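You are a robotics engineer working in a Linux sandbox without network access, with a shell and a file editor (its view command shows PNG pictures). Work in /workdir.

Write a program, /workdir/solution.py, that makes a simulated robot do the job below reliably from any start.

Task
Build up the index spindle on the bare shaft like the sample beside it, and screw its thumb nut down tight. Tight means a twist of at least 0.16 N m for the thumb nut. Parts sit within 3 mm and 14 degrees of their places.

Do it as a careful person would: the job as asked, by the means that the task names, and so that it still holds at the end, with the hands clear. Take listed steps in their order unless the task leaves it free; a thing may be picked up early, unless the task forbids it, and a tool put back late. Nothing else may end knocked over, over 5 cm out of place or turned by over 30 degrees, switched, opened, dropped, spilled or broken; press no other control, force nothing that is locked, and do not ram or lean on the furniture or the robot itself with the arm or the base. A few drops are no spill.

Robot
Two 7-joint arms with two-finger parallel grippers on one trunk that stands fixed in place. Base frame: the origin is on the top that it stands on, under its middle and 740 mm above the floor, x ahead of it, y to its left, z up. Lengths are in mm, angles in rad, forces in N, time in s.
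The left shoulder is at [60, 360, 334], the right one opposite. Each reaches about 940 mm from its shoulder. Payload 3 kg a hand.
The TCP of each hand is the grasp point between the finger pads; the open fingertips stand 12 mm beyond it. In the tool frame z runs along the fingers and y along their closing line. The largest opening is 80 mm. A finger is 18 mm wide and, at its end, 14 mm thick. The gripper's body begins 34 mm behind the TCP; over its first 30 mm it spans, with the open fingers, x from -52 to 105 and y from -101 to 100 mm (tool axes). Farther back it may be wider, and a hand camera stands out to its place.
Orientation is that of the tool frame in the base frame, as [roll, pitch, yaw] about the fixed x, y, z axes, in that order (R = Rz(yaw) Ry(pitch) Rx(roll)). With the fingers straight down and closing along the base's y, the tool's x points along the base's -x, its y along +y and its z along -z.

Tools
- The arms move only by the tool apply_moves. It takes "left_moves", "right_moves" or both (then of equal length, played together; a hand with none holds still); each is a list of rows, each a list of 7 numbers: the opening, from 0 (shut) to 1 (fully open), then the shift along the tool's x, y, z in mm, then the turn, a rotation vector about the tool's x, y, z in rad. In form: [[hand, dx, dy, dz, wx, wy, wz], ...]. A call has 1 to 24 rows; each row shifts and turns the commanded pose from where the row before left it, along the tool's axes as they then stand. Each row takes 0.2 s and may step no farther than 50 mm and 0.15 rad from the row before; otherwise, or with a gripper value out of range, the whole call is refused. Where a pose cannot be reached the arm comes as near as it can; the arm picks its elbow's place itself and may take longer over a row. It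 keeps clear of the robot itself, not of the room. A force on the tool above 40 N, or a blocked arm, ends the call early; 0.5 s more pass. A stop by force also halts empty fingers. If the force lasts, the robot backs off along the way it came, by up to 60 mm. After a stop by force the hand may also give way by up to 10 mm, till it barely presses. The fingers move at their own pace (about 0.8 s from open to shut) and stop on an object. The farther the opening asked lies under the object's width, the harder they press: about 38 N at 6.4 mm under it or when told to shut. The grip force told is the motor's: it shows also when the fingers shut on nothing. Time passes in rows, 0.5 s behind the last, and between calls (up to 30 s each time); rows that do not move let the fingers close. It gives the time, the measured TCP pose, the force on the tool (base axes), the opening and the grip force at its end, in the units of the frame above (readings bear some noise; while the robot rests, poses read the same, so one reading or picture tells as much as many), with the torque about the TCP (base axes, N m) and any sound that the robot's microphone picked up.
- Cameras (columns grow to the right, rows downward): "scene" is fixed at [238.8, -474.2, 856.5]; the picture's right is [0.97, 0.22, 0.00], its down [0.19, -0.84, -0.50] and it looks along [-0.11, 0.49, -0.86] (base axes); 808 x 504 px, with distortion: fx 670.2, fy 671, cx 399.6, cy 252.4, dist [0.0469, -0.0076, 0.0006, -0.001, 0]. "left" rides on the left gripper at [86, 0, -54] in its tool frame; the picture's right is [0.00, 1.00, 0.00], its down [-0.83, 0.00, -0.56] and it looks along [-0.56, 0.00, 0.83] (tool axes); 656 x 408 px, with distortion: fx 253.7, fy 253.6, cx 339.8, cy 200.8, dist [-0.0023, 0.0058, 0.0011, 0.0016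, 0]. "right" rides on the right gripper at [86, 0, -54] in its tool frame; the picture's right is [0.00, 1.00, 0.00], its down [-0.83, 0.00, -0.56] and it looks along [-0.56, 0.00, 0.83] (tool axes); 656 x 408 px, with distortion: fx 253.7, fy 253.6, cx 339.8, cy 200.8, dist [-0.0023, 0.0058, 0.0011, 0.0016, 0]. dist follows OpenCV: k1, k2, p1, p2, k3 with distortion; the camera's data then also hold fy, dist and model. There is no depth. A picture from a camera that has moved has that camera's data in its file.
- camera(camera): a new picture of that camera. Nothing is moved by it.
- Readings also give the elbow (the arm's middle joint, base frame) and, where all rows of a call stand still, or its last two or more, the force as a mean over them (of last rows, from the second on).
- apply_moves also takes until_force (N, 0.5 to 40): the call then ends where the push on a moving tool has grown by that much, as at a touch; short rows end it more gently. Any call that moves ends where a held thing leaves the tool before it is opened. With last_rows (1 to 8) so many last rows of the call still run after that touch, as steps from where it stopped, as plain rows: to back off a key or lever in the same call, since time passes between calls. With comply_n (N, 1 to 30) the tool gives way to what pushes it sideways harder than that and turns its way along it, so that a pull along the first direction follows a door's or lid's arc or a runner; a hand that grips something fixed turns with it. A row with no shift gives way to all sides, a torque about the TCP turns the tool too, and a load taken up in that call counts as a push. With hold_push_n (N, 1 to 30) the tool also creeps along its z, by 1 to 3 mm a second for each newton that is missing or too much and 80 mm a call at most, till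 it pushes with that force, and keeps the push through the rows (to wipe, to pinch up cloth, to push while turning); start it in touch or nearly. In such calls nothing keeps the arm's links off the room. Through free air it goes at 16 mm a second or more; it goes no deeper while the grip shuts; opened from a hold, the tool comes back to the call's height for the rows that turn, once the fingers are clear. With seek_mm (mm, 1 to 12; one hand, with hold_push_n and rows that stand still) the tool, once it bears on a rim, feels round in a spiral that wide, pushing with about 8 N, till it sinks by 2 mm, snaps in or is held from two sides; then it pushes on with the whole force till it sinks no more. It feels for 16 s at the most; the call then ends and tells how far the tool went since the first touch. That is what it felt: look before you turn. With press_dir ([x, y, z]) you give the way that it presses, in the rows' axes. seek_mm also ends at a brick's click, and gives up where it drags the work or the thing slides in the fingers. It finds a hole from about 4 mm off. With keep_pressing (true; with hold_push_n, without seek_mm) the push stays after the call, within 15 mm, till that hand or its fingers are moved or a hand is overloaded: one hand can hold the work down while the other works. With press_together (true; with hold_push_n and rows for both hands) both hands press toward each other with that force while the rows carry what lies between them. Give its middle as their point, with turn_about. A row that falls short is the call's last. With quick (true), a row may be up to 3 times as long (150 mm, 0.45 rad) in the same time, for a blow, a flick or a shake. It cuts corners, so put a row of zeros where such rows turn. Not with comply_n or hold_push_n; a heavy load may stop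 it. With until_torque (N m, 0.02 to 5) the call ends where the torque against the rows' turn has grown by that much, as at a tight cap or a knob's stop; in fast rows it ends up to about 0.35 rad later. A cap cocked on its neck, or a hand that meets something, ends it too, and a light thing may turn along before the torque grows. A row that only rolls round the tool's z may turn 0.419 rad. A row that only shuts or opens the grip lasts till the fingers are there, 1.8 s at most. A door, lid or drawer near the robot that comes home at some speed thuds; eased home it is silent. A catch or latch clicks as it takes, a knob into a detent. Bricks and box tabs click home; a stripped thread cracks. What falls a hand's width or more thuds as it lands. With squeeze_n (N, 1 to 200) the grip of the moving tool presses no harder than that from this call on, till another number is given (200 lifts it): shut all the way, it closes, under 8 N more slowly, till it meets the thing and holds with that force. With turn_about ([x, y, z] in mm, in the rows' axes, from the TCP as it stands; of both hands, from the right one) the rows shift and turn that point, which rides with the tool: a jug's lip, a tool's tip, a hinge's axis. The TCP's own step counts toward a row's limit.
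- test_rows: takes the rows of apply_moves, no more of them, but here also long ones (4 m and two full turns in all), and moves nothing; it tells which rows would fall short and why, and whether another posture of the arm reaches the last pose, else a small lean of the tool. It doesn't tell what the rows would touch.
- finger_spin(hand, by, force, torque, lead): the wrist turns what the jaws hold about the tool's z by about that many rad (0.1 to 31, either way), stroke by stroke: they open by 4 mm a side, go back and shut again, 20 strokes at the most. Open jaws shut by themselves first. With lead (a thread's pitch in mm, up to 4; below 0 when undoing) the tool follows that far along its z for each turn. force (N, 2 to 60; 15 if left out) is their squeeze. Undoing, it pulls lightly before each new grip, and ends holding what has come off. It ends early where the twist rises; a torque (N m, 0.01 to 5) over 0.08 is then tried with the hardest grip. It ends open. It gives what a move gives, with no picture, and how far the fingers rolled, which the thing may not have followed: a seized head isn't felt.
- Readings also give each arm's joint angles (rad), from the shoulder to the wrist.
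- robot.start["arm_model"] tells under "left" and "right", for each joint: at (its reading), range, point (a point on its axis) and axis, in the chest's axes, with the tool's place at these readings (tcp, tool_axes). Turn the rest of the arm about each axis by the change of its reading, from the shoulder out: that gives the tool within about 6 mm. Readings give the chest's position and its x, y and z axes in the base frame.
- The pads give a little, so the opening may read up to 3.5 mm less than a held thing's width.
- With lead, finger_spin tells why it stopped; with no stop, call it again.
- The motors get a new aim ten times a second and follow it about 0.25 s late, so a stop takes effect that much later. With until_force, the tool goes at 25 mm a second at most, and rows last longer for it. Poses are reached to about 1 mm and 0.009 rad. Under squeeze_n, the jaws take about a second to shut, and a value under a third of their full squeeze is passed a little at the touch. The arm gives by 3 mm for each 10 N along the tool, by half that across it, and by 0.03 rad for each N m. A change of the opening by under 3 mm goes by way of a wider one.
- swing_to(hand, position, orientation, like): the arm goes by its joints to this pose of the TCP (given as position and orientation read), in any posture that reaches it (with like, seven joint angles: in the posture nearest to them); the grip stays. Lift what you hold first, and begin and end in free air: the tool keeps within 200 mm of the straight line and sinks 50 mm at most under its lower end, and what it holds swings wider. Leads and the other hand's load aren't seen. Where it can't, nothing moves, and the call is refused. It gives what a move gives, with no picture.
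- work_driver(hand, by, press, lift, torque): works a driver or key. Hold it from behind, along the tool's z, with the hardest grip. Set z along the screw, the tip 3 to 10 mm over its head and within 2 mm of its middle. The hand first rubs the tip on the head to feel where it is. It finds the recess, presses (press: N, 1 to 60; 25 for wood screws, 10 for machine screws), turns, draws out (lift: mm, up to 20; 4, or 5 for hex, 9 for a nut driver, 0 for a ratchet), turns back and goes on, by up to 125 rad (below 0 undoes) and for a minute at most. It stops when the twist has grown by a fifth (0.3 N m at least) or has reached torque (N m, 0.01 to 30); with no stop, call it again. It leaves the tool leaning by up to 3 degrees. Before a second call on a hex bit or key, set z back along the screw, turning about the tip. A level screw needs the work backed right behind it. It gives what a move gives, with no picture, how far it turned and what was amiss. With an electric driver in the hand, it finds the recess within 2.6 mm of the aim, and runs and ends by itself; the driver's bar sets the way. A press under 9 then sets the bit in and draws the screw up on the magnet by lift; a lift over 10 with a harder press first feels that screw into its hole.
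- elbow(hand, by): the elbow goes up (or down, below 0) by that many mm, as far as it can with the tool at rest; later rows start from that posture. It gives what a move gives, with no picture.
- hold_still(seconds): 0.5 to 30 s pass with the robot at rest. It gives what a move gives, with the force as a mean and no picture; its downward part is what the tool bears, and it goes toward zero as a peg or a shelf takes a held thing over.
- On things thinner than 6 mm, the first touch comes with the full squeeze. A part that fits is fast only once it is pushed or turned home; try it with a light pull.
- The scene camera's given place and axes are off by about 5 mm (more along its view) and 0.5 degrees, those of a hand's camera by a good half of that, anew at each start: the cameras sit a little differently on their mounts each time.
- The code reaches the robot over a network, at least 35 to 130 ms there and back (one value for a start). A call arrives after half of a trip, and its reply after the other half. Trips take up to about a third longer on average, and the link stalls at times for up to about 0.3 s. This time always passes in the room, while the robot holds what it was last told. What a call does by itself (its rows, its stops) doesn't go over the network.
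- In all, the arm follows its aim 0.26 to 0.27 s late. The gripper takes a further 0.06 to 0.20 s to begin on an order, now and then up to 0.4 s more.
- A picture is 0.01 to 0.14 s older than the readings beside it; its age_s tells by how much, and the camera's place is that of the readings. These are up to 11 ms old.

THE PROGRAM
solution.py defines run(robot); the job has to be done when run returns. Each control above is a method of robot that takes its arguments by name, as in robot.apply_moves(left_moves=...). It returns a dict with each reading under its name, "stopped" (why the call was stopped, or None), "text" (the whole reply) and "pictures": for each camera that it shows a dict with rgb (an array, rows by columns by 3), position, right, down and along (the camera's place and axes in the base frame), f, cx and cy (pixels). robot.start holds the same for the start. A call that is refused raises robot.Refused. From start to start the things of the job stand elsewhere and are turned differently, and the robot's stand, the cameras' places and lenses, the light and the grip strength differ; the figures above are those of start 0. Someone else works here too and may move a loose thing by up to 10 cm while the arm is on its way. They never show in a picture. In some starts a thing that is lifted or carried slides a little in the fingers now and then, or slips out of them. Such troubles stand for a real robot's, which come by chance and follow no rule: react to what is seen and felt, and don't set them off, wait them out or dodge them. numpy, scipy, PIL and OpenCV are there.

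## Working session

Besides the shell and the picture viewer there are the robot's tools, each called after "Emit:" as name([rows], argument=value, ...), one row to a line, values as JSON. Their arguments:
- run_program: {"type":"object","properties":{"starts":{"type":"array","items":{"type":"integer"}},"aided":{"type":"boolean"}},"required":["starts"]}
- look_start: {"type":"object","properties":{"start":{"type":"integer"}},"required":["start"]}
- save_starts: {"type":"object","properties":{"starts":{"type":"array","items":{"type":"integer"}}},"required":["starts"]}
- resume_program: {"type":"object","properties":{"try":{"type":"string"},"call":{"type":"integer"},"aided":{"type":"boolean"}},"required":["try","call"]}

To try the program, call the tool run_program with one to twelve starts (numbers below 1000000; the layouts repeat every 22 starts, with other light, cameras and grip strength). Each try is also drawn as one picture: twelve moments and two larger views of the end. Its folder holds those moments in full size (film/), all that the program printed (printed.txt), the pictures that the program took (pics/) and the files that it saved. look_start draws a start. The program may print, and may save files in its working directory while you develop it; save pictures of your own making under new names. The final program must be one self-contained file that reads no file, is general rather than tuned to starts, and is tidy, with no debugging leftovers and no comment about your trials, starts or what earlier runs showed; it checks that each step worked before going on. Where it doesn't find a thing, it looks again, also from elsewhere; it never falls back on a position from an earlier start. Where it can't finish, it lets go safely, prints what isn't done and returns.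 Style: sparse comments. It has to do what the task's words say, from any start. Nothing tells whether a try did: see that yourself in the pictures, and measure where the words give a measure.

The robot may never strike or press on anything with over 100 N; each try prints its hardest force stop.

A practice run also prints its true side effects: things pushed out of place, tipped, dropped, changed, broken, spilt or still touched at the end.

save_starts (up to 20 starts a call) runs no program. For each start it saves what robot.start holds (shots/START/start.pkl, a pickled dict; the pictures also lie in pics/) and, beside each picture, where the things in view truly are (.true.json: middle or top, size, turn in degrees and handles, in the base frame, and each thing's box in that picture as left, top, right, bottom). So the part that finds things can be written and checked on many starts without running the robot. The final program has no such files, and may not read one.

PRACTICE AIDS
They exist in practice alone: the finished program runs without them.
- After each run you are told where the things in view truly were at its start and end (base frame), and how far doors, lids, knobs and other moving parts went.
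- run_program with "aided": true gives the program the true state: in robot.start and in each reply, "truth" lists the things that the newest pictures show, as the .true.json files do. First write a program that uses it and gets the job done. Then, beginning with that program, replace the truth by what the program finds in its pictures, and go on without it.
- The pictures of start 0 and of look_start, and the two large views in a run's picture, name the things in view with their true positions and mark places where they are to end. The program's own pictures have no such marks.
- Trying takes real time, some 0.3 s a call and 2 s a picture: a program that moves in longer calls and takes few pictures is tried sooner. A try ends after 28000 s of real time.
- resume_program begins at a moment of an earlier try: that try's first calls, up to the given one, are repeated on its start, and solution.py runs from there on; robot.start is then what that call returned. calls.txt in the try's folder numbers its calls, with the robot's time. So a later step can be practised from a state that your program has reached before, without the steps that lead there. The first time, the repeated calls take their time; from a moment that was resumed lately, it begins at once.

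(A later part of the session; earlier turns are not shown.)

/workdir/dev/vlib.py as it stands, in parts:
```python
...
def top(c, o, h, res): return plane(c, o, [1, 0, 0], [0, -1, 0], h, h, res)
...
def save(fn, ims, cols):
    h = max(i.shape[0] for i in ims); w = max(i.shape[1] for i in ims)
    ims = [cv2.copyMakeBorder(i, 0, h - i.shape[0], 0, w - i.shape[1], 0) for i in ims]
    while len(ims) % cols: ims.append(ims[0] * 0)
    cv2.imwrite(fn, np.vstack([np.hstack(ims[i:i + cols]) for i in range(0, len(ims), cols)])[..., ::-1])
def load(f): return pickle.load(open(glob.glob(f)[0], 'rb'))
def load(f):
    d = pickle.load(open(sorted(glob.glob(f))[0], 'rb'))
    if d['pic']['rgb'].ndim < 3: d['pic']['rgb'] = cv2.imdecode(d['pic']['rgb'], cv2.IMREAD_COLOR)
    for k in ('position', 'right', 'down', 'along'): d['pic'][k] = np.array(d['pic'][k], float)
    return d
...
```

```bash
cd /workdir/dev; cat s_plan.py; cat s_arm.py
```

```text
def trace(poses, step=20.0, turn=0.12):
    """Evenly spaced poses along the straight legs between the given ones."""
    out = [poses[0]]
    for (a, A), (b, B) in zip(poses, poses[1:]):
        w = rotvec(A.T @ B)
        n = int(max(np.linalg.norm(b - a) / step, np.linalg.norm(w) / turn)) + 1
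        out += [(a + (b - a) * t, A @ turned(w * t)) for t in np.arange(1, n + 1) / n]
    return out


def plain_postures(hand, p, R):
    """Solutions with neither the upper arm nor the wrist twisted round, thinned out."""
    q = postures(hand, p, R, 0.017)
    q = q[(abs(q[:, 2]) < 2.4) & (abs(q[:, 4]) < 2.1) & (q[:, 0] > -1.0) & (limit_room(q) > 0.04)]
    return q[np.unique(np.round(q[:, [0, 2, 4]] / 0.2), axis=0, return_index=True)[1]]


def twist(q):
    return np.maximum(abs(q[:, 2]) - 1.2, 0) + np.maximum(abs(q[:, 4]) - 1.0, 0)


def is_parked(q):
    return joint_distance(q, PARK) < 200


AMPLE = 20.0


def rate(space, poses, q=None, merit=AMPLE, least=1.0):
    """Follows the poses from the postures q (by default from all). Gives the first and last joints and
    the merit, about the least room in mm, which is -inf for the postures that don't come up to `least`."""
    poses = trace(poses)
    hand_room = space.hand_room(*map(np.array, zip(*poses))).min()
    if q is None:
        q = plain_postures(space.hand, *poses[0]) if 2 * hand_room >= least else np.empty((0, 7))
    first, q = q, q.copy()
    merit = np.minimum(merit, np.full(len(q), 2 * hand_room))
    for pose in poses:
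        merit[merit < least] = -np.inf
        alive = np.isfinite(merit)
        if not alive.any():
            break
        j = q[alive] = follow(space.hand, q[alive], *pose, 2)
        merit[alive] = np.minimum.reduce([merit[alive], space.arm_room(j), 140 * limit_room(j) - 3, 22 - 6 * twist(j)])
    return first, q, np.where(merit < least, -np.inf, merit)


# ---------------------------------------------------------------- the things

TIP, SHOULDER_TOP, COLLAR_TOP = 112.0, 97.0, 36.0
BASE_HALF, BASE_TOP = (40.0, 50.0), 20.0
HOVER, CARRY = 50.0, TIP + 14
PALM_LIMIT = TIP - 29


@dataclass(eq=False)
class Part:
    name: str
    colour: str
    radius: float  # of the body that the fingers hold
    rim: float  # of the widest edge
    height: float
    tips: float  # how far the fingertips stay above the underside
    bore: float
    keyed: bool
    seat: float = 0.0
    at: np.ndarray = None  # middle of the underside, once seen
    flat: float = None  # where the bore's flat faces, once seen
    fitted: bool = False
    askew: bool = False
    set_downs: int = 0
    failed: tuple = ()  # the hands and tool axes that didn't get to it where it lies

    @property
    def opening(self):
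        return 2 * self.radius + 16

    def shapes(self):
        x, y, z = self.at
        return [(x, y, self.radius, z + self.height), (x, y, self.rim, z + 3)]


def sample_parts():
    """The sample's parts, from the bottom up."""
    parts = [Part("pulley", "grey", 19.0, 19.5, 20, 7.0, 6.4, True),
             Part("disc", "grey", 12.0, 27.5, 14, 4.5, 6.4, True),
             Part("spacer", "blue", 11.0, 11.0, 14, 3.0, 6.4, False),
             Part("flag", "red", 12.0, 28.0, 14, 4.5, 6.4, True),
             Part("nut", "yellow", 14.0, 14.0, 14, 3.0, 4.25, False)]
    for n, part in enumerate(parts):
        part.seat = COLLAR_TOP + sum(below.height for below in parts[:n])
    return parts


@dataclass(eq=False)
class Grasp:
    axes: np.ndarray
    shift: float = 0.0  # along the tool's x, off the middle of the pads
    rise: float = 0.0
    slant: float = 1.0  # the way in: 0 from straight above, 1 along the fingers

    def pose(self, part):
        R = self.axes
        p = part.at - 6 * R[:, 2] + self.shift * R[:, 0]
        p[2] = part.at[2] + part.tips + self.rise - 12 * R[2, 2] + 9 * abs(R[2, 0])
        return p, R

    def way_out(self, part):
        """The poses at the part, hovering over it and at carrying height."""
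        p, R = self.pose(part)
        out = -R[:, 2] * [self.slant, self.slant, 1]
        hover = p + HOVER * out / np.linalg.norm(out), R
        return [(p, R), hover, at_height(hover, CARRY + p[2])]


def backed(pose, by=HOVER):
    return pose[0] - by * pose[1][:, 2], pose[1]


def at_height(pose, z):
    return np.array([*pose[0][:2], z]), pose[1]


def way_in(part, pose, target, turn):
    """The poses over and at the target, for a tool that has taken the part at `pose` and turns it."""
    p, R = target + rot(2, turn) @ (pose[0] - part.at), rot(2, turn) @ pose[1]
    return [at_height((p, R), CARRY + pose[0][2]), at_height((p, R), max(p[2], PALM_LIMIT) if target[2] else p[2])]


@dataclass
class Plan:
    merit: float
    hand: str
    grasp: Grasp
    joints: np.ndarray  # at the hover pose
    target: np.ndarray  # the part's seat, or a spot on the bench where it can be taken anew
    turn: float

    @property
    def direct(self):
        return self.target[2] > 0


class Bench:
    """What is known of the work place, and the ways that follow from it."""

    def __init__(self):
        self.parts = sample_parts()
        self.rng = np.random.default_rng(0)
        self.wall = 445.0
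        self.spindle = self.sample = None  # x, y and the way that the shaft's flat faces

    def things(self, without=None, shaft=True):
        if self.spindle is None or self.sample is None:
            return [(200, 0, 0, TIP + 10, (250, 450))]
        (x, y, yaw), (u, v, way) = self.spindle, self.sample
        things = [(x, y, 0, BASE_TOP + 2, BASE_HALF, yaw), (x, y, 18, COLLAR_TOP), (u, v, 3, BASE_TOP + 6, BASE_HALF, way),
                  (u, v, 30, 61), (u - 12 * np.cos(way), v - 12 * np.sin(way), 27, 89), (u, v, 17, TIP + 2)]
        things += [(x, y, 6, TIP)] * shaft
        return things + [s for part in self.parts if part.at is not None and part is not without for s in part.shapes()]

    def space(self, hand, opening, without=None, shaft=True):
        return Space(hand, PARK, self.wall, self.things(without, shaft), opening)

    def free_spots(self, part):
        """Clear places in the open part of the bench, between the spindle and the wall."""
        middle = np.array([(self.spindle[0] + self.wall) / 2 - 20, 0, 0])
        spots = middle + np.mgrid[-60:41:20, -200:201:20, :1].reshape(3, -1).T
        clear = np.minimum.reduce([to_post(spots, *thing) for thing in self.things(part)]) - part.rim
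        cost = np.linalg.norm(spots - middle, axis=1) + 8 * np.maximum(45 - clear, 0)
        cost += 8 * np.maximum(125 - np.linalg.norm(spots[:, :2] - self.spindle[:2], axis=1), 0)
        return spots[np.argsort(cost)]

    def seat(self, part):
        return np.array([*self.spindle[:2], part.seat])

    def ways(self, part, hand, grasp, direct, least, q=None):
        """The plans for taking the part with this grasp."""
        space = self.space(hand, part.opening, part)
        at, hover, up = grasp.way_out(part)
        first, last, merit = rate(space, [hover, at, hover, up], q, least=least)
        if not np.isfinite(merit).any():
            return
        target = self.seat(part) if direct else self.free_spots(part)[0]
        needed = [wrap(self.spindle[2] - part.flat)] if part.keyed and part.flat is not None else []
        for turn in needed if needed and direct else needed + [0.0, 1.4, -1.4]:
            over, down = way_in(part, at, target, turn)
            _, joints, total = rate(space, [up, over], last, merit, least)
            ending = self.space(hand, part.opening, part, shaft=not direct)
            total = rate(ending, [over, down, backed(down)], joints, total, least)[2]
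            for k in np.flatnonzero(np.isfinite(total)):
                yield Plan(total[k], hand, grasp, first[k], target, turn)
            least = max(least, total.max() + 1.5)
            if least > merit.max():
                return

    def usual_grasps(self, part, joints):
        """(cost, hand, grasp, direct), the plainest and nearest first."""
        options = []
        for hand, pitch, yaw in product(HANDS, (0.0, 0.25, -0.25, 0.5, -0.45), np.radians(np.arange(0, 360, 10))):
            R = tool_axes(yaw, pitch)
            cost = 20 * abs(pitch) + 3 * is_parked(joints[hand]) - 0.2 * np.trace(tool_pose(hand, joints[hand])[1].T @ R)
            options.append((cost + 10 + 8 * part.set_downs, hand, Grasp(R), False))
            if 0 <= pitch < 0.3 and not part.askew:
                options.append((cost, hand, Grasp(R), True))
        return sorted(options, key=lambda option: option[0])

    def tight_grasps(self, part):
        """Grasps for a part in a narrow place: those of many random ones that leave the hand most room."""
        draws = self.rng.uniform([-np.pi, -0.6, -4, 0, 0], [np.pi, 0.85, 4, 2.5, 2], (6000, 5))
        grasps = [Grasp(tool_axes(*draw[:2]), *draw[2:]) for draw in draws]
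        space, room = self.space("right", part.opening, part), np.full(len(grasps), np.inf)
        for leg in (0, 1):
            hopeful = np.flatnonzero(room > 0.5)
            for chunk in np.array_split(hopeful, len(hopeful) // 500 + 1) * (len(hopeful) > 0):
                room[chunk] = space.hand_room(*map(np.array, zip(*(grasps[k].way_out(part)[leg] for k in chunk))))
        best = np.argsort(-np.minimum(room, 5) + self.rng.random(len(room)))[:250]
        return [(10, hand, grasps[k], False) for k in best if room[k] > 0.5 for hand in HANDS]

    def plan(self, part, joints):
        """A good way to take the part, near the arms' present joints if possible, or None."""
        best, best_score = None, -np.inf
        for tight in (False, True):
            if tight and best and best.merit > 6:
                break
            for cost, hand, grasp, direct in self.tight_grasps(part) if tight else self.usual_grasps(part, joints):
                least = max(1.0, best.merit + 1 if tight and best else best_score + cost + 1.5)
                if least > (9 if tight else AMPLE):
                    break
                if any(hand == h and np.trace(R.T @ grasp.axes) > 2.95 for h, R in part.failed):
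                    continue
                for plan in self.ways(part, hand, grasp, direct, least):
                    score = plan.merit - cost - 0.0005 * joint_distance(plan.joints, joints[hand])
                    if score > best_score or plan.merit > best.merit + 0.5 and tight:
                        best, best_score = plan, score
        return best


# ---------------------------------------------------------------- moving

class Stuck(Exception):
    """The job can't go on."""


class Arms:
    """The robot's controls and its latest readings."""

    def __init__(self, robot):
        self.robot, self.readings = robot, dict(robot.start)
        self.opening = {hand: 80.0 for hand in HANDS}
        self.rng = np.random.default_rng(0)

    def call(self, control, **arguments):
        reply = getattr(self.robot, control)(**arguments)
        self.readings.update(reply)
        return reply

    def read(self, hand, name):
        return np.array(self.readings[f"{hand}_{name}"], float)

    def joints(self, hand):
        return self.read(hand, "joint angles")

    def pose(self, hand):
        return self.read(hand, "position"), Rotation.from_euler("xyz", self.read(hand, "orientation")).as_matrix()

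    def miss(self, hand, pose):
        p, R = self.pose(hand)
        return np.linalg.norm(p - pose[0]) + 50 * np.linalg.norm(rotvec(R.T @ pose[1]))

    def rows(self, hand, poses):
        return [[self.opening[hand] / 80, *(A.T @ (b - a)).tolist(), *rotvec(A.T @ B).tolist()]
                for (a, A), (b, B) in zip(poses, poses[1:])]

    def can_follow(self, hand, poses):
        rows = self.rows(hand, [self.pose(hand)] + poses)
        return "fall short" not in self.robot.test_rows(**{f"{hand}_moves": rows})["text"]

    def move(self, hand, pose, step=25.0, **options):
        """Goes straight to the pose; false if it was stopped or fell short."""
        rows = self.rows(hand, trace([self.pose(hand), pose], step))
        for n in range(0, len(rows), 24):
            if self.call("apply_moves", **{f"{hand}_moves": rows[n:n + 24]}, **options)["stopped"]:
                return False
        return self.miss(hand, pose) < 6

    def settle(self, hand, pose):
        """Goes to the pose and takes out what is left of the error."""
        arrived = self.move(hand, pose, 15.0)
        for _ in range(2):
            if arrived and self.miss(hand, pose) > 0.5:
                arrived = self.move(hand, pose)
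        return arrived

    def grip(self, hand, opening):
        self.opening[hand] = opening = float(min(opening, 80))
        self.call("apply_moves", **{f"{hand}_moves": [[opening / 80, 0, 0, 0, 0, 0, 0]] * 3})
        return self.read(hand, "grip_width")

    def swing(self, space, q):
        hand = space.hand
        p, R = tool_pose(hand, q)
        try:
            stopped = self.call("swing_to", hand=hand, position=p.tolist(), like=q.tolist(),
                                orientation=Rotation.from_matrix(R).as_euler("xyz").tolist())["stopped"]
        except self.robot.Refused:
            free = rate(space, [self.pose(hand), (p, R)], self.joints(hand)[None])[2][0] > 0
            stopped = not (free and self.move(hand, (p, R)))
        return not stopped and joint_distance(self.joints(hand), q) < 130

    def travel(self, hand, goal, bench):
        """Brings an empty hand to a posture, round everything that is known."""
        space = Space(hand, self.joints(OTHER[hand]), bench.wall, bench.things(), self.opening[hand])
        for stride in (500, 250, 250, 120):
            path = plan_path(space, self.joints(hand), goal, self.rng)
            if path and all(self.swing(space, q) for a, b in zip(path, path[1:])
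                            for q in np.linspace(a, b, int(joint_distance(a, b) / stride) + 2)[1:]):
                return True
        return False
```

```bash
cd /workdir/dev; cat d_job.py; cat vlib.py; cat mont.py crop.py; ls ../runs
```

```text
import pickle, time
np.set_printoptions(suppress=True, precision=2, linewidth=200)
def viewing_pose(target, distance, yaw, pitch):
    R = tool_axes(yaw, pitch)
    return target - R @ (CAMERA_AT + distance * np.array([-0.56, 0, 0.83])), R

class Job:
    def __init__(self, robot):
        self.arms, self.bench, self.n, self.cal = Arms(robot), Bench(), 0, set()
        self.T = {}; self.note(robot.start)
    def note(self, o):
        for t in o.get('truth', []): self.T[t['name'].split()[-1]] = t
    def log(self, *a): print('%.0f' % self.arms.readings['time_s'], *a)
    def look(self, cam, tag):
        o = self.arms.call('camera', camera=cam); self.note(o); p = dict(o['pictures'][cam])
        p['rgb'] = cv2.imencode('.png', p['rgb'])[1]
        pickle.dump(dict(pic=p, tag=tag, cam=cam, T=dict(self.T), st={k: v for k, v in self.arms.readings.items() if k != 'pictures'}), open(f'p{self.n:03d}_{tag}.pkl', 'wb')); self.n += 1
        return {t['name'].split()[-1] for t in o['truth']}
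    def true(self, part):
        t = self.T[part.name]; c = np.array(t['centre'], float); a = np.radians(t['yaw'] - 90)
        if part.name == 'flag': c[:2] += 8 * np.array([np.cos(a), np.sin(a)])
        c[2] -= part.height / 2
        return c, a
    def joints(self): return {h: self.arms.joints(h) for h in HANDS}
    def go_view(self, hand, poses):
        space = self.bench.space(hand, self.arms.opening[hand])
        q = np.concatenate([plain_postures(hand, *pose) for pose in poses])
        if not len(q): return False
        room = space.travel_room(q)
        k = np.argmax(30 * np.minimum(room, 30) - 500 * twist(q) - joint_distance(q, self.arms.joints(hand)))
        ok = room[k] > 10 and self.arms.travel(hand, q[k], self.bench)
        if not ok: self.log('no view', hand, room[k])
        return ok
    def use(self, hand):
        o = OTHER[hand]
        if not is_parked(self.arms.joints(o)):
            if not self.arms.travel(o, PARK, self.bench): raise Stuck('park')
            pass
    def calibrate(self, hand):
        self.cal.add(hand); self.arms.grip(hand, 80)
        for k, (yaw, z) in enumerate(((0, 160), (90, 230), (180, 160), (270, 230))):
            if self.go_view(hand, [(np.array([*self.bench.spindle[:2], z]), tool_axes(np.radians(yaw + d), p)) for d in (-30, 0, 30) for p in (0, .25)]):
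                self.look(hand, f'cal{hand}')
    def survey(self):
        self.use('right')
        for t in ((200, -170), (230, 0), (200, 170)):
            if self.go_view('right', [viewing_pose(np.array([*t, 0.]), 340, y, .45) for y in np.radians(np.arange(0, 360, 30))]):
                self.look('right', 'survey'); self.look('scene', 'scene')
        by = self.T['base']['centre'][1]
        self.bench.spindle = np.array([155., by, np.pi]); self.bench.sample = np.array([268., by + 255, np.pi]); self.bench.wall = 448
        for part in self.bench.parts: part.at = self.true(part)[0]; part.at[2] = 0
        self.calibrate('right')
    def held(self, part, hand):
        c, a = self.true(part); p, R = self.arms.pose(hand)
        return R.T @ (c - p), R.T @ rot(2, a)
    def fit(self, part):
        arms, bench = self.arms, self.bench
        for attempt in range(8):
            t0 = time.process_time(); plan = bench.plan(part, self.joints())
            if plan is None: raise Stuck('no plan ' + part.name)
            hand = plan.hand
            self.log(part.name, part.at, hand, 'merit %.0f pitch %.2f' % (plan.merit, np.arcsin(plan.grasp.axes[2, 0])), 'direct' if plan.direct else plan.target, '%.0fs' % (time.process_time() - t0))
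            self.use(hand)
            if hand not in self.cal: self.calibrate(hand)
            arms.grip(hand, part.opening)
            if not arms.travel(hand, plan.joints, bench): self.log('TRAVEL FAILED'); part.failed += ((hand, plan.grasp.axes),); continue
            self.look(hand, part.name + '_hover')
            old = part.at; part.at, part.flat = self.true(part); part.at[2] = 0
            for o in bench.parts:
                if not o.fitted and o is not part:
                    c = self.true(o)[0]; c[2] = 0
                    if np.linalg.norm(c - o.at) > 5: self.log('OTHER MOVED', o.name, o.at, c)
                    o.at = c
            if self.T[part.name]['tilt'] > 5: raise Stuck('tilted %s' % self.T[part.name])
            if np.linalg.norm(old - part.at) > 15: self.log('MOVED', old, part.at); continue
            plan = max(bench.ways(part, hand, plan.grasp, plan.direct, max(1, min(plan.merit - 4, 10)), arms.joints(hand)[None]), key=lambda p: p.merit, default=None)
            if plan is None: continue
            grasp, hover, up = plan.grasp.way_out(part); over, down = way_in(part, grasp, plan.target, plan.turn)
            if not arms.can_follow(hand, [hover, grasp, hover, up, over, down]): self.log('CANNOT FOLLOW'); part.failed += ((hand, plan.grasp.axes),); continue
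            arms.settle(hand, ((hover[0] + grasp[0]) / 2, hover[1]))
            if not arms.move(hand, grasp, 8, until_force=8): self.log('BLOCKED', arms.readings['text'][-200:]); arms.move(hand, hover); part.failed += ((hand, plan.grasp.axes),); continue
            miss = arms.miss(hand, grasp)
            w = arms.grip(hand, 0); self.look(hand, part.name + '_shut')
            h0 = self.held(part, hand); (self.log if abs(w - 2 * part.radius + 1.3) > 1 or self.T[part.name]['tilt'] else lambda *a: 0)(' grip w %.1f f %.0f miss %.1f' % (w, arms.read(hand, 'finger_force'), miss), h0[0], 'tilt', self.T[part.name]['tilt'])
            def check(tag):
                self.look(hand, part.name + '_' + tag); h = self.held(part, hand); w2 = arms.read(hand, 'grip_width')
                if np.linalg.norm(h[0] - h0[0]) > 1.8 or self.T[part.name]['tilt'] > 1 or abs(w2 - w) > .5 or np.linalg.norm(rotvec(h[1] @ h0[1].T)) > .04:
                    self.log(' SLID', tag, h[0] - h0[0], np.degrees(rotvec(h[1] @ h0[1].T)), 'w', w2, self.T[part.name], arms.readings['text'].split('chest axes')[-1][60:300])
                return h, w2 > w - 4
            def lost():
                arms.grip(hand, part.opening); self.look('scene', 'lost'); self.look(hand, 'lost'); self.log(' LOST', self.T[part.name])
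                part.at, part.flat = self.true(part); part.at[2] = 0
            ok = arms.move(hand, hover, 15) and arms.move(hand, up, 20)
            if not ok: self.log(' lift stopped', arms.readings['stopped'])
            h, ok = check('up')
            if not ok: lost(); continue
            if not arms.move(hand, over, 20): self.log(' carry stopped', arms.readings['stopped'], arms.miss(hand, over))
            h, ok = check('over')
            if not ok: lost(); continue
            if not plan.direct:
                arms.move(hand, at_height(down, down[0][2] + 15)); arms.move(hand, at_height(down, down[0][2] - 2), 4, until_force=4)
                arms.grip(hand, part.opening); arms.move(hand, backed(down)); self.look(hand, part.name + '_staged'); part.set_downs += 1; part.failed = (); part.at, part.flat = self.true(part); part.at[2] = 0
                continue
            if np.linalg.norm(h[0] - h0[0]) < 1.8: h = ((h[0] + h0[0]) / 2, h[1])
            R = down[1]; p = plan.target - R @ h[0]
            near = at_height((p, R), p[2] + TIP + 4 - part.seat); arms.settle(hand, near); miss = arms.miss(hand, near)
            h, ok = check('near')
            if not ok: lost(); continue
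            end = at_height((p, R), max(p[2] - 3, PALM_LIMIT))
            ok = arms.move(hand, end, 4, until_force=6)
            self.look(hand, part.name + '_down')
            (self.log if abs(self.true(part)[0][2] - max(part.seat, 66)) > 4 and part.name != 'nut' else lambda *a: 0)(' down', ok, 'miss %.1f' % miss, 'bottom %.1f' % (arms.pose(hand)[0] + R @ h[0])[2], 'true', self.true(part)[0], 'F', arms.read(hand, 'ft_force'))
            arms.grip(hand, part.opening); self.look(hand, part.name + '_rel')
            arms.move(hand, at_height(backed(arms.pose(hand), 20), 150)); self.look(hand, part.name + '_after')
            part.at = plan.target; part.fitted = True; abs(self.true(part)[0][2] - part.seat) > 1 and self.log(' after', self.true(part)[0], self.T[part.name]['yaw'], self.T[part.name]['tilt'])
            return hand
        raise Stuck('attempts')
    def tighten(self, hand):
        arms, bench = self.arms, self.bench; nut = bench.parts[-1]
        p = np.array([*bench.spindle[:2], 105 + 3 + 12.])
        R = arms.pose(hand)[1]; R = tool_axes(np.arctan2(-R[1, 0], -R[0, 0]))
        arms.settle(hand, (p + 30 * UP, R)); arms.settle(hand, (p, R))
        for k in range(5):
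            o = arms.call('finger_spin', hand=hand, by=20, force=15, torque=.3, lead=1.25); self.look(hand, 'spin')
            o['stopped'] and self.log(' spin', arms.pose(hand)[0], o.get('fingers rolled'), o.get('strokes'), o['stopped'], self.true(nut)[0], self.T['nut']['yaw'], o.get('sound'))
            if o['stopped']: break
        arms.move(hand, at_height(arms.pose(hand), 170)); self.look(hand, 'end')
def run(robot):
    job = Job(robot)
    try:
        job.survey()
        for part in job.bench.parts: hand = job.fit(part)
        job.tighten(hand)
    except Stuck as e: print('STUCK', e)
import numpy as np, cv2, pickle, glob
np.set_printoptions(suppress=True, precision=2, linewidth=200)
def project(c, P):
    d = np.asarray(P, float) - c['position']
    z = d @ c['along']; x = d @ c['right'] / z; y = d @ c['down'] / z
    k1, k2, p1, p2, k3 = c['dist']; r2 = x * x + y * y
    s = 1 + r2 * (k1 + r2 * (k2 + r2 * k3))
    return np.stack([c['f'] * (x * s + 2 * p1 * x * y + p2 * (r2 + 2 * x * x)) + c['cx'], c['fy'] * (y * s + p1 * (r2 + 2 * y * y) + 2 * p2 * x * y) + c['cy']], -1)
def plane(c, o, u, v, hu, hv, res):
    a = np.arange(-hu, hu + 1e-6, res); b = np.arange(-hv, hv + 1e-6, res)
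    P = np.asarray(o, float) + a[None, :, None] * np.asarray(u, float) + b[:, None, None] * np.asarray(v, float)
    m = project(c, P).astype(np.float32)
    return cv2.remap(c['rgb'], m[..., 0], m[..., 1], cv2.INTER_CUBIC)
def top(c, o, h, res): return plane(c, o, [1, 0, 0], [0, -1, 0], h, h, res)
def ticks(im, res, step=5):
    im = im.copy(); H, W = im.shape[:2]
    for k in range(-40, 41):
        x = int(round(W // 2 + k * step / res)); y = int(round(H // 2 + k * step / res))
        for j in range(-40, 41):
            yy = int(round(H // 2 + j * step / res))
            if 0 <= x < W and 0 <= yy < H: cv2.circle(im, (x, yy), 1, (255, 0, 255) if (k and j) else (0, 255, 255), -1)
    return im
def save(fn, ims, cols):
    h = max(i.shape[0] for i in ims); w = max(i.shape[1] for i in ims)
    ims = [cv2.copyMakeBorder(i, 0, h - i.shape[0], 0, w - i.shape[1], 0) for i in ims]
    while len(ims) % cols: ims.append(ims[0] * 0)
    cv2.imwrite(fn, np.vstack([np.hstack(ims[i:i + cols]) for i in range(0, len(ims), cols)])[..., ::-1])
def load(f): return pickle.load(open(glob.glob(f)[0], 'rb'))
def load(f):
    d = pickle.load(open(sorted(glob.glob(f))[0], 'rb'))
    if d['pic']['rgb'].ndim < 3: d['pic']['rgb'] = cv2.imdecode(d['pic']['rgb'], cv2.IMREAD_COLOR)
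    for k in ('position', 'right', 'down', 'along'): d['pic'][k] = np.array(d['pic'][k], float)
    return d
def grid(im, res, step=20):
    im = im.copy(); H, W = im.shape[:2]
    for k in range(-20, 21):
        x = int(round(W // 2 + k * step / res)); y = int(round(H // 2 + k * step / res)); o = im.copy(); c = (255, 0, 255) if k else (0, 255, 255)
        cv2.line(o, (x, 0), (x, H), c, 1); cv2.line(o, (0, y), (W, y), c, 1); im = cv2.addWeighted(o, .35, im, .65, 0)
    return im
import sys,cv2,numpy as np
out,cols,scale=sys.argv[1],int(sys.argv[2]),float(sys.argv[3])
ims=[cv2.imread(f) for f in sys.argv[4:]]
h=max(i.shape[0] for i in ims);w=max(i.shape[1] for i in ims)
ims=[cv2.copyMakeBorder(i,0,h-i.shape[0],0,w-i.shape[1],0) for i in ims]
while len(ims)%cols: ims.append(ims[0]*0)
m=np.vstack([np.hstack(ims[i:i+cols]) for i in range(0,len(ims),cols)])
cv2.imwrite(out,cv2.resize(m,None,fx=scale,fy=scale,interpolation=cv2.INTER_AREA if scale<1 else cv2.INTER_CUBIC))
import sys,cv2,numpy as np
# crop.py out scale cols  file:x0,y0,w,h ...
out,scale,cols=sys.argv[1],float(sys.argv[2]),int(sys.argv[3])
ims=[]
for a in sys.argv[4:]:
    f,b=a.split(':');x,y,w,h=map(int,b.split(','))
    ims.append(cv2.resize(cv2.imread(f)[y:y+h,x:x+w],None,fx=scale,fy=scale,interpolation=cv2.INTER_CUBIC))
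h=max(i.shape[0] for i in ims);w=max(i.shape[1] for i in ims)
ims=[cv2.copyMakeBorder(i,0,h-i.shape[0],0,w-i.shape[1],0) for i in ims]
while len(ims)%cols: ims.append(ims[0]*0)
cv2.imwrite(out,np.vstack([np.hstack(ims[i:i+cols]) for i in range(0,len(ims),cols)]))
003_start13
004_start0
005_start2
005_start9
006_start0
007_start0
008_start0
009_start0
010_start2
011_start2
012_start2
013_start1
013_start2
014_start1
015_start1
016_start2
017_start2
018_start18
018_start20
018_start21
018_start3
018_start5
018_start6
```

```bash
cd /workdir/dev; ls ../runs/018_start3 ../runs/018_start18 | head -150; python3 - <<'E'
from vlib import *
d=load('../runs/018_start3/p000*'); print(d['pic'].keys()); print({k:v for k,v in d['pic'].items() if k!='rgb'}); 
for k,v in d['T'].items(): print(k,v)
print(d['st'].keys())
E
```

```text
../runs/018_start18:
calls.txt
film
film.png
p000_survey.pkl
p001_scene.pkl
p002_survey.pkl
p003_scene.pkl
p004_survey.pkl
p005_scene.pkl
p006_calright.pkl
p007_calright.pkl
p008_calright.pkl
p009_calright.pkl
p010_calleft.pkl
p011_calleft.pkl
p012_calleft.pkl
p013_calleft.pkl
p014_pulley_hover.pkl
p015_pulley_hover.pkl
p016_pulley_shut.pkl
p017_pulley_up.pkl
p018_pulley_over.pkl
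p019_pulley_near.pkl
p020_pulley_down.pkl
p021_pulley_rel.pkl
p022_pulley_after.pkl
p023_disc_hover.pkl
p024_disc_shut.pkl
p025_disc_up.pkl
p026_lost.pkl
p027_lost.pkl
p028_disc_hover.pkl
p029_disc_shut.pkl
p030_disc_up.pkl
p031_disc_over.pkl
p032_disc_near.pkl
p033_disc_down.pkl
p034_disc_rel.pkl
p035_disc_after.pkl
p036_spacer_hover.pkl
p037_spacer_shut.pkl
p038_spacer_up.pkl
p039_spacer_over.pkl
p040_spacer_near.pkl
p041_spacer_down.pkl
p042_spacer_rel.pkl
p043_spacer_after.pkl
p044_flag_hover.pkl
p045_flag_shut.pkl
p046_flag_up.pkl
p047_lost.pkl
p048_lost.pkl
p049_flag_hover.pkl
pics
printed.txt
solution.py

../runs/018_start3:
calls.txt
film
film.png
p000_survey.pkl
p001_scene.pkl
p002_survey.pkl
p003_scene.pkl
p004_survey.pkl
p005_scene.pkl
p006_calright.pkl
p007_calright.pkl
p008_calright.pkl
p009_calright.pkl
p010_pulley_hover.pkl
p011_calleft.pkl
p012_calleft.pkl
p013_calleft.pkl
p014_calleft.pkl
p015_pulley_hover.pkl
p016_pulley_shut.pkl
p017_pulley_up.pkl
p018_pulley_over.pkl
p019_pulley_near.pkl
p020_pulley_down.pkl
p021_pulley_rel.pkl
p022_pulley_after.pkl
p023_disc_hover.pkl
p024_disc_hover.pkl
p025_disc_shut.pkl
p026_disc_up.pkl
p027_disc_over.pkl
p028_disc_staged.pkl
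p029_disc_hover.pkl
p030_disc_shut.pkl
p031_disc_up.pkl
p032_disc_over.pkl
p033_disc_near.pkl
p034_disc_down.pkl
p035_disc_rel.pkl
p036_disc_after.pkl
p037_spacer_hover.pkl
p038_spacer_shut.pkl
p039_spacer_up.pkl
p040_spacer_over.pkl
p041_spacer_staged.pkl
p042_spacer_hover.pkl
p043_spacer_shut.pkl
p044_spacer_up.pkl
p045_lost.pkl
p046_lost.pkl
p047_spacer_hover.pkl
p048_spacer_shut.pkl
p049_spacer_up.pkl
p050_spacer_over.pkl
p051_spacer_near.pkl
p052_spacer_down.pkl
p053_spacer_rel.pkl
p054_spacer_after.pkl
p055_flag_hover.pkl
p056_flag_hover.pkl
p057_flag_shut.pkl
p058_flag_up.pkl
p059_flag_over.pkl
p060_flag_staged.pkl
p061_flag_hover.pkl
p062_flag_shut.pkl
p063_flag_up.pkl
p064_flag_over.pkl
p065_flag_near.pkl
p066_flag_down.pkl
p067_flag_rel.pkl
p068_flag_after.pkl
p069_nut_hover.pkl
p070_nut_shut.pkl
p071_nut_up.pkl
p072_nut_over.pkl
p073_nut_near.pkl
p074_nut_down.pkl
p075_nut_rel.pkl
p076_nut_after.pkl
p077_spin.pkl
p078_spin.pkl
p079_spin.pkl
p080_end.pkl
pics
printed.txt
solution.py
dict_keys(['position', 'right', 'down', 'along', 'f', 'cx', 'cy', 'fy', 'dist', 'model', 'age_s', 'rgb'])
{'position': array([ 158.2, -195.2,  337.3]), 'right': array([-0.5 ,  0.87,  0.  ]), 'down': array([0.86, 0.49, 0.15]), 'along': array([ 0.12,  0.08, -0.99]), 'f': 253.7, 'cx': 339.8, 'cy': 200.8, 'fy': 253.6, 'dist': array([-0.  ,  0.01,  0.  ,  0.  ,  0.  ]), 'model': 'radial', 'age_s': 0.111}
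pulley {'name': 'toothed pulley', 'centre': [221.0, -138.0, 10.0], 'size': [37.0, 37.0, 20.0], 'yaw': 60.0, 'tilt': 0, 'foot_top_z': [0.0, 20.0]}
disc {'name': 'slotted disc', 'centre': [178.0, -212.0, 7.0], 'size': [55.0, 55.0, 14.0], 'yaw': 89.0, 'tilt': 0, 'foot_top_z': [0.0, 14.0]}
spacer {'name': 'shaft spacer', 'centre': [174.0, 244.0, 7.0], 'size': [22.0, 22.0, 14.0], 'yaw': 160.0, 'tilt': 0, 'foot_top_z': [0.0, 14.0]}
flag {'name': 'sensor flag', 'centre': [41.0, 146.0, 7.0], 'size': [48.0, 40.0, 14.0], 'yaw': 148.0, 'tilt': 0, 'foot_top_z': [0.0, 14.0]}
nut {'name': 'thumb nut', 'centre': [313.0, 43.0, 7.0], 'size': [28.0, 28.0, 14.0], 'yaw': 121.0, 'tilt': 0, 'foot_top_z': [0.0, 14.0]}
base {'name': 'spindle base', 'centre': [155.0, 100.0, 56.0], 'size': [100.0, 80.0, 112.0], 'yaw': -90.0, 'tilt': 0, 'foot_top_z': [0.0, 112.0]}
dict_keys(['stopped', 'text', 'time_s', 'left_position', 'left_orientation', 'left_ft_force', 'left_torque', 'left_grip_width', 'left_finger_force', 'left_joint angles', 'left_elbow', 'right_position', 'right_orientation', 'right_ft_force', 'right_torque', 'right_grip_width', 'right_finger_force', 'right_joint angles', 'right_elbow', 'chest position', 'chest axes', 'truth', 'arm_model', 'taken'])
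```

View /workdir/start0/pics/000_scene.png

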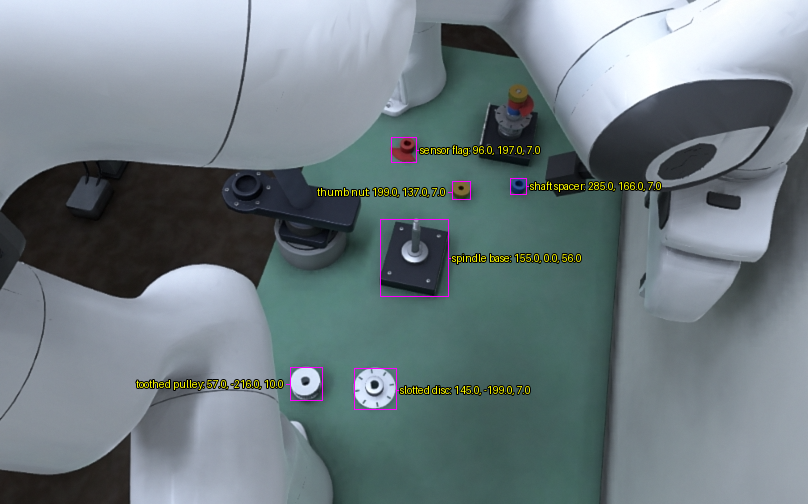

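```bash
cd /workdir/dev; python3 - <<'E'
from vlib import *
ims=[load('../runs/018_start3/p%03d*'%k)['pic']['rgb'] for k in (0,4,6,7,15,16,19,22,24)]
save('/tmp/a.png',ims,3)
E
```

```text
(no output)
```

View /tmp/a.png

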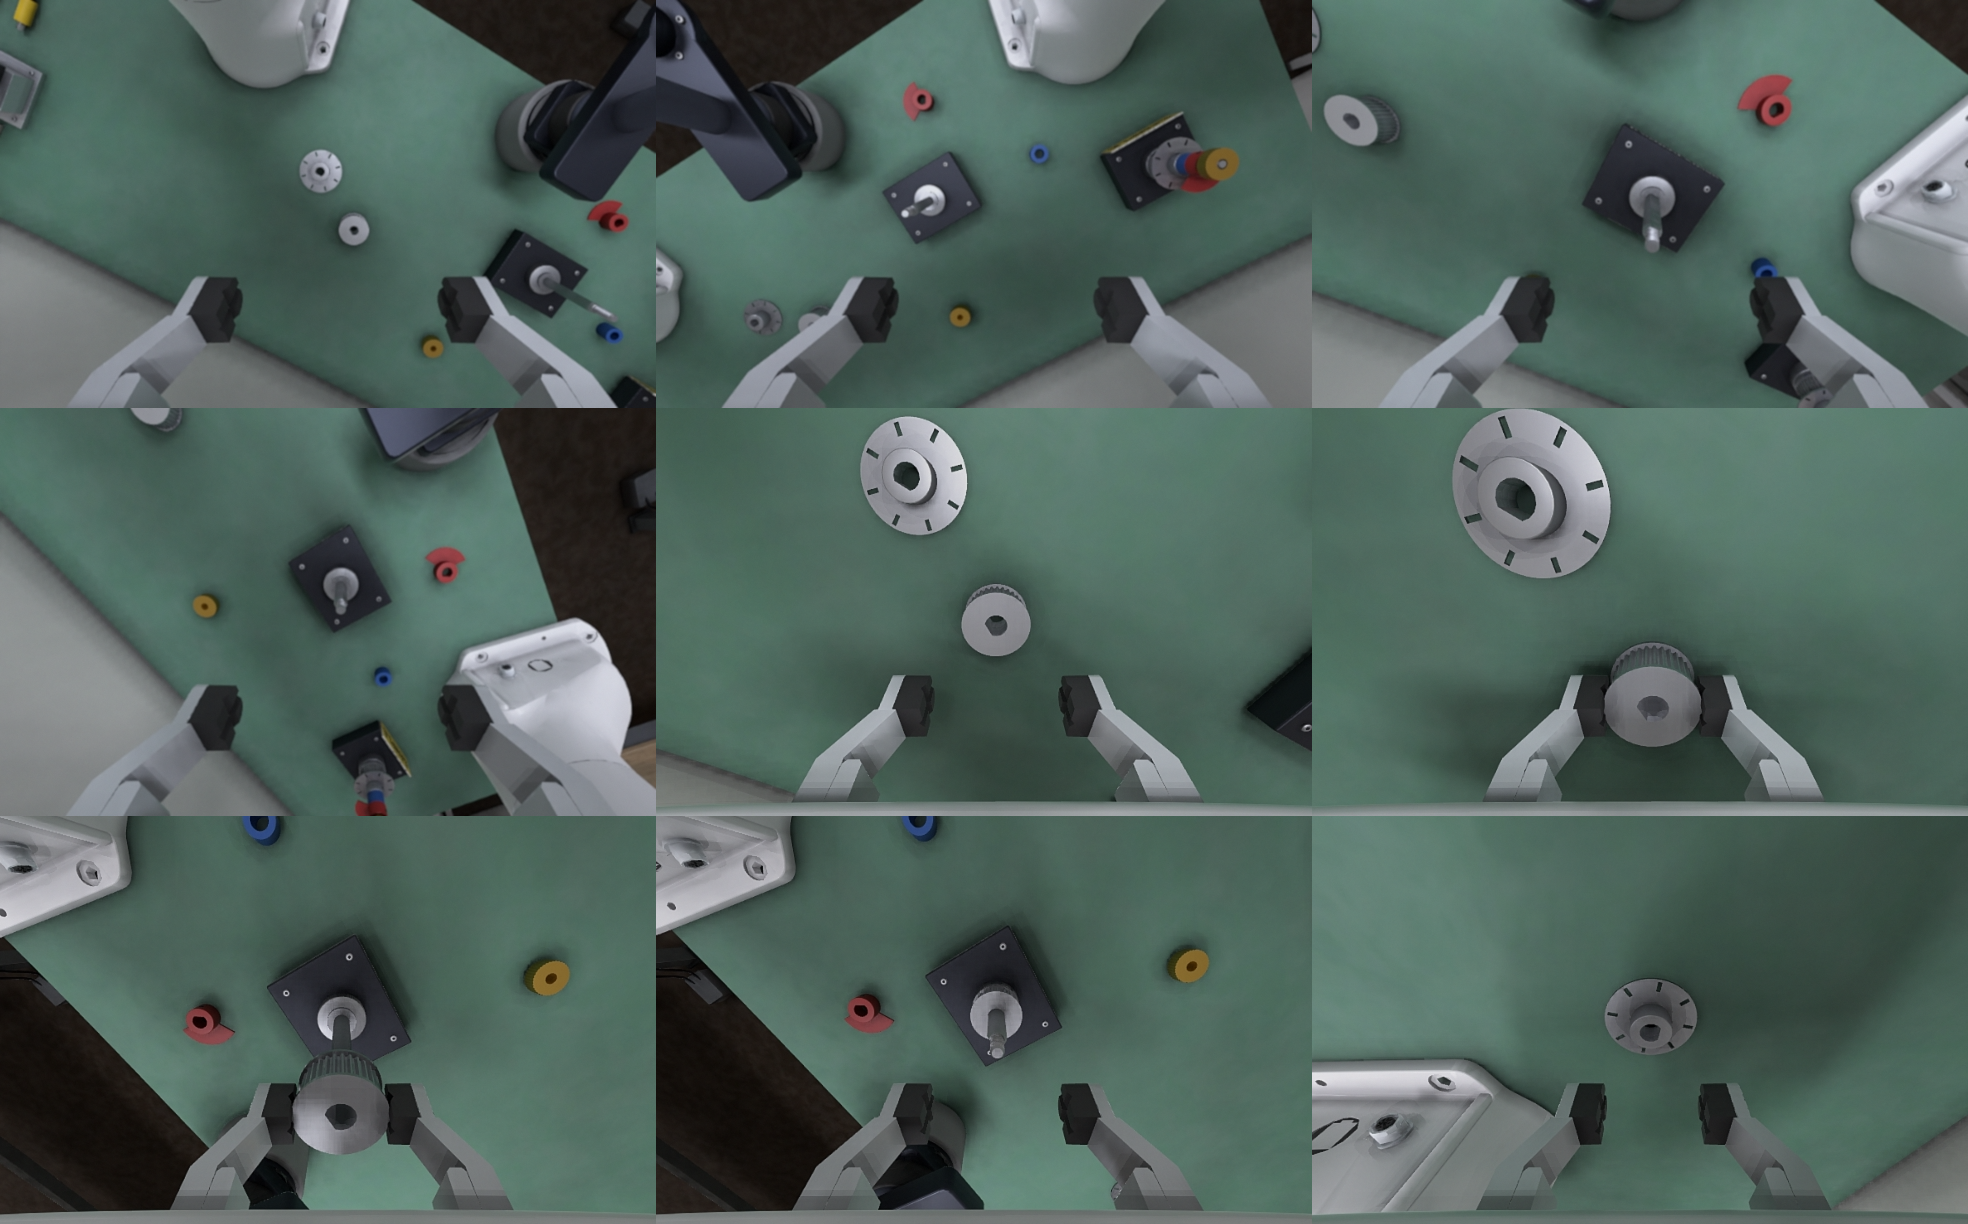

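```bash
cd /workdir/dev; python3 - <<'E'
from vlib import *
ims=[]
for s in (3,5,6,18):
  for f in sorted(glob.glob(f'../runs/018_start{s}/p*cal*'))[::2]:
    d=load(f); c=np.array(d['T']['base']['centre']); c[2]=20
    ims.append(top(d['pic'],c,60,.27))
save('/tmp/a.png',ims,4)
E
```

```text
(no output)
```

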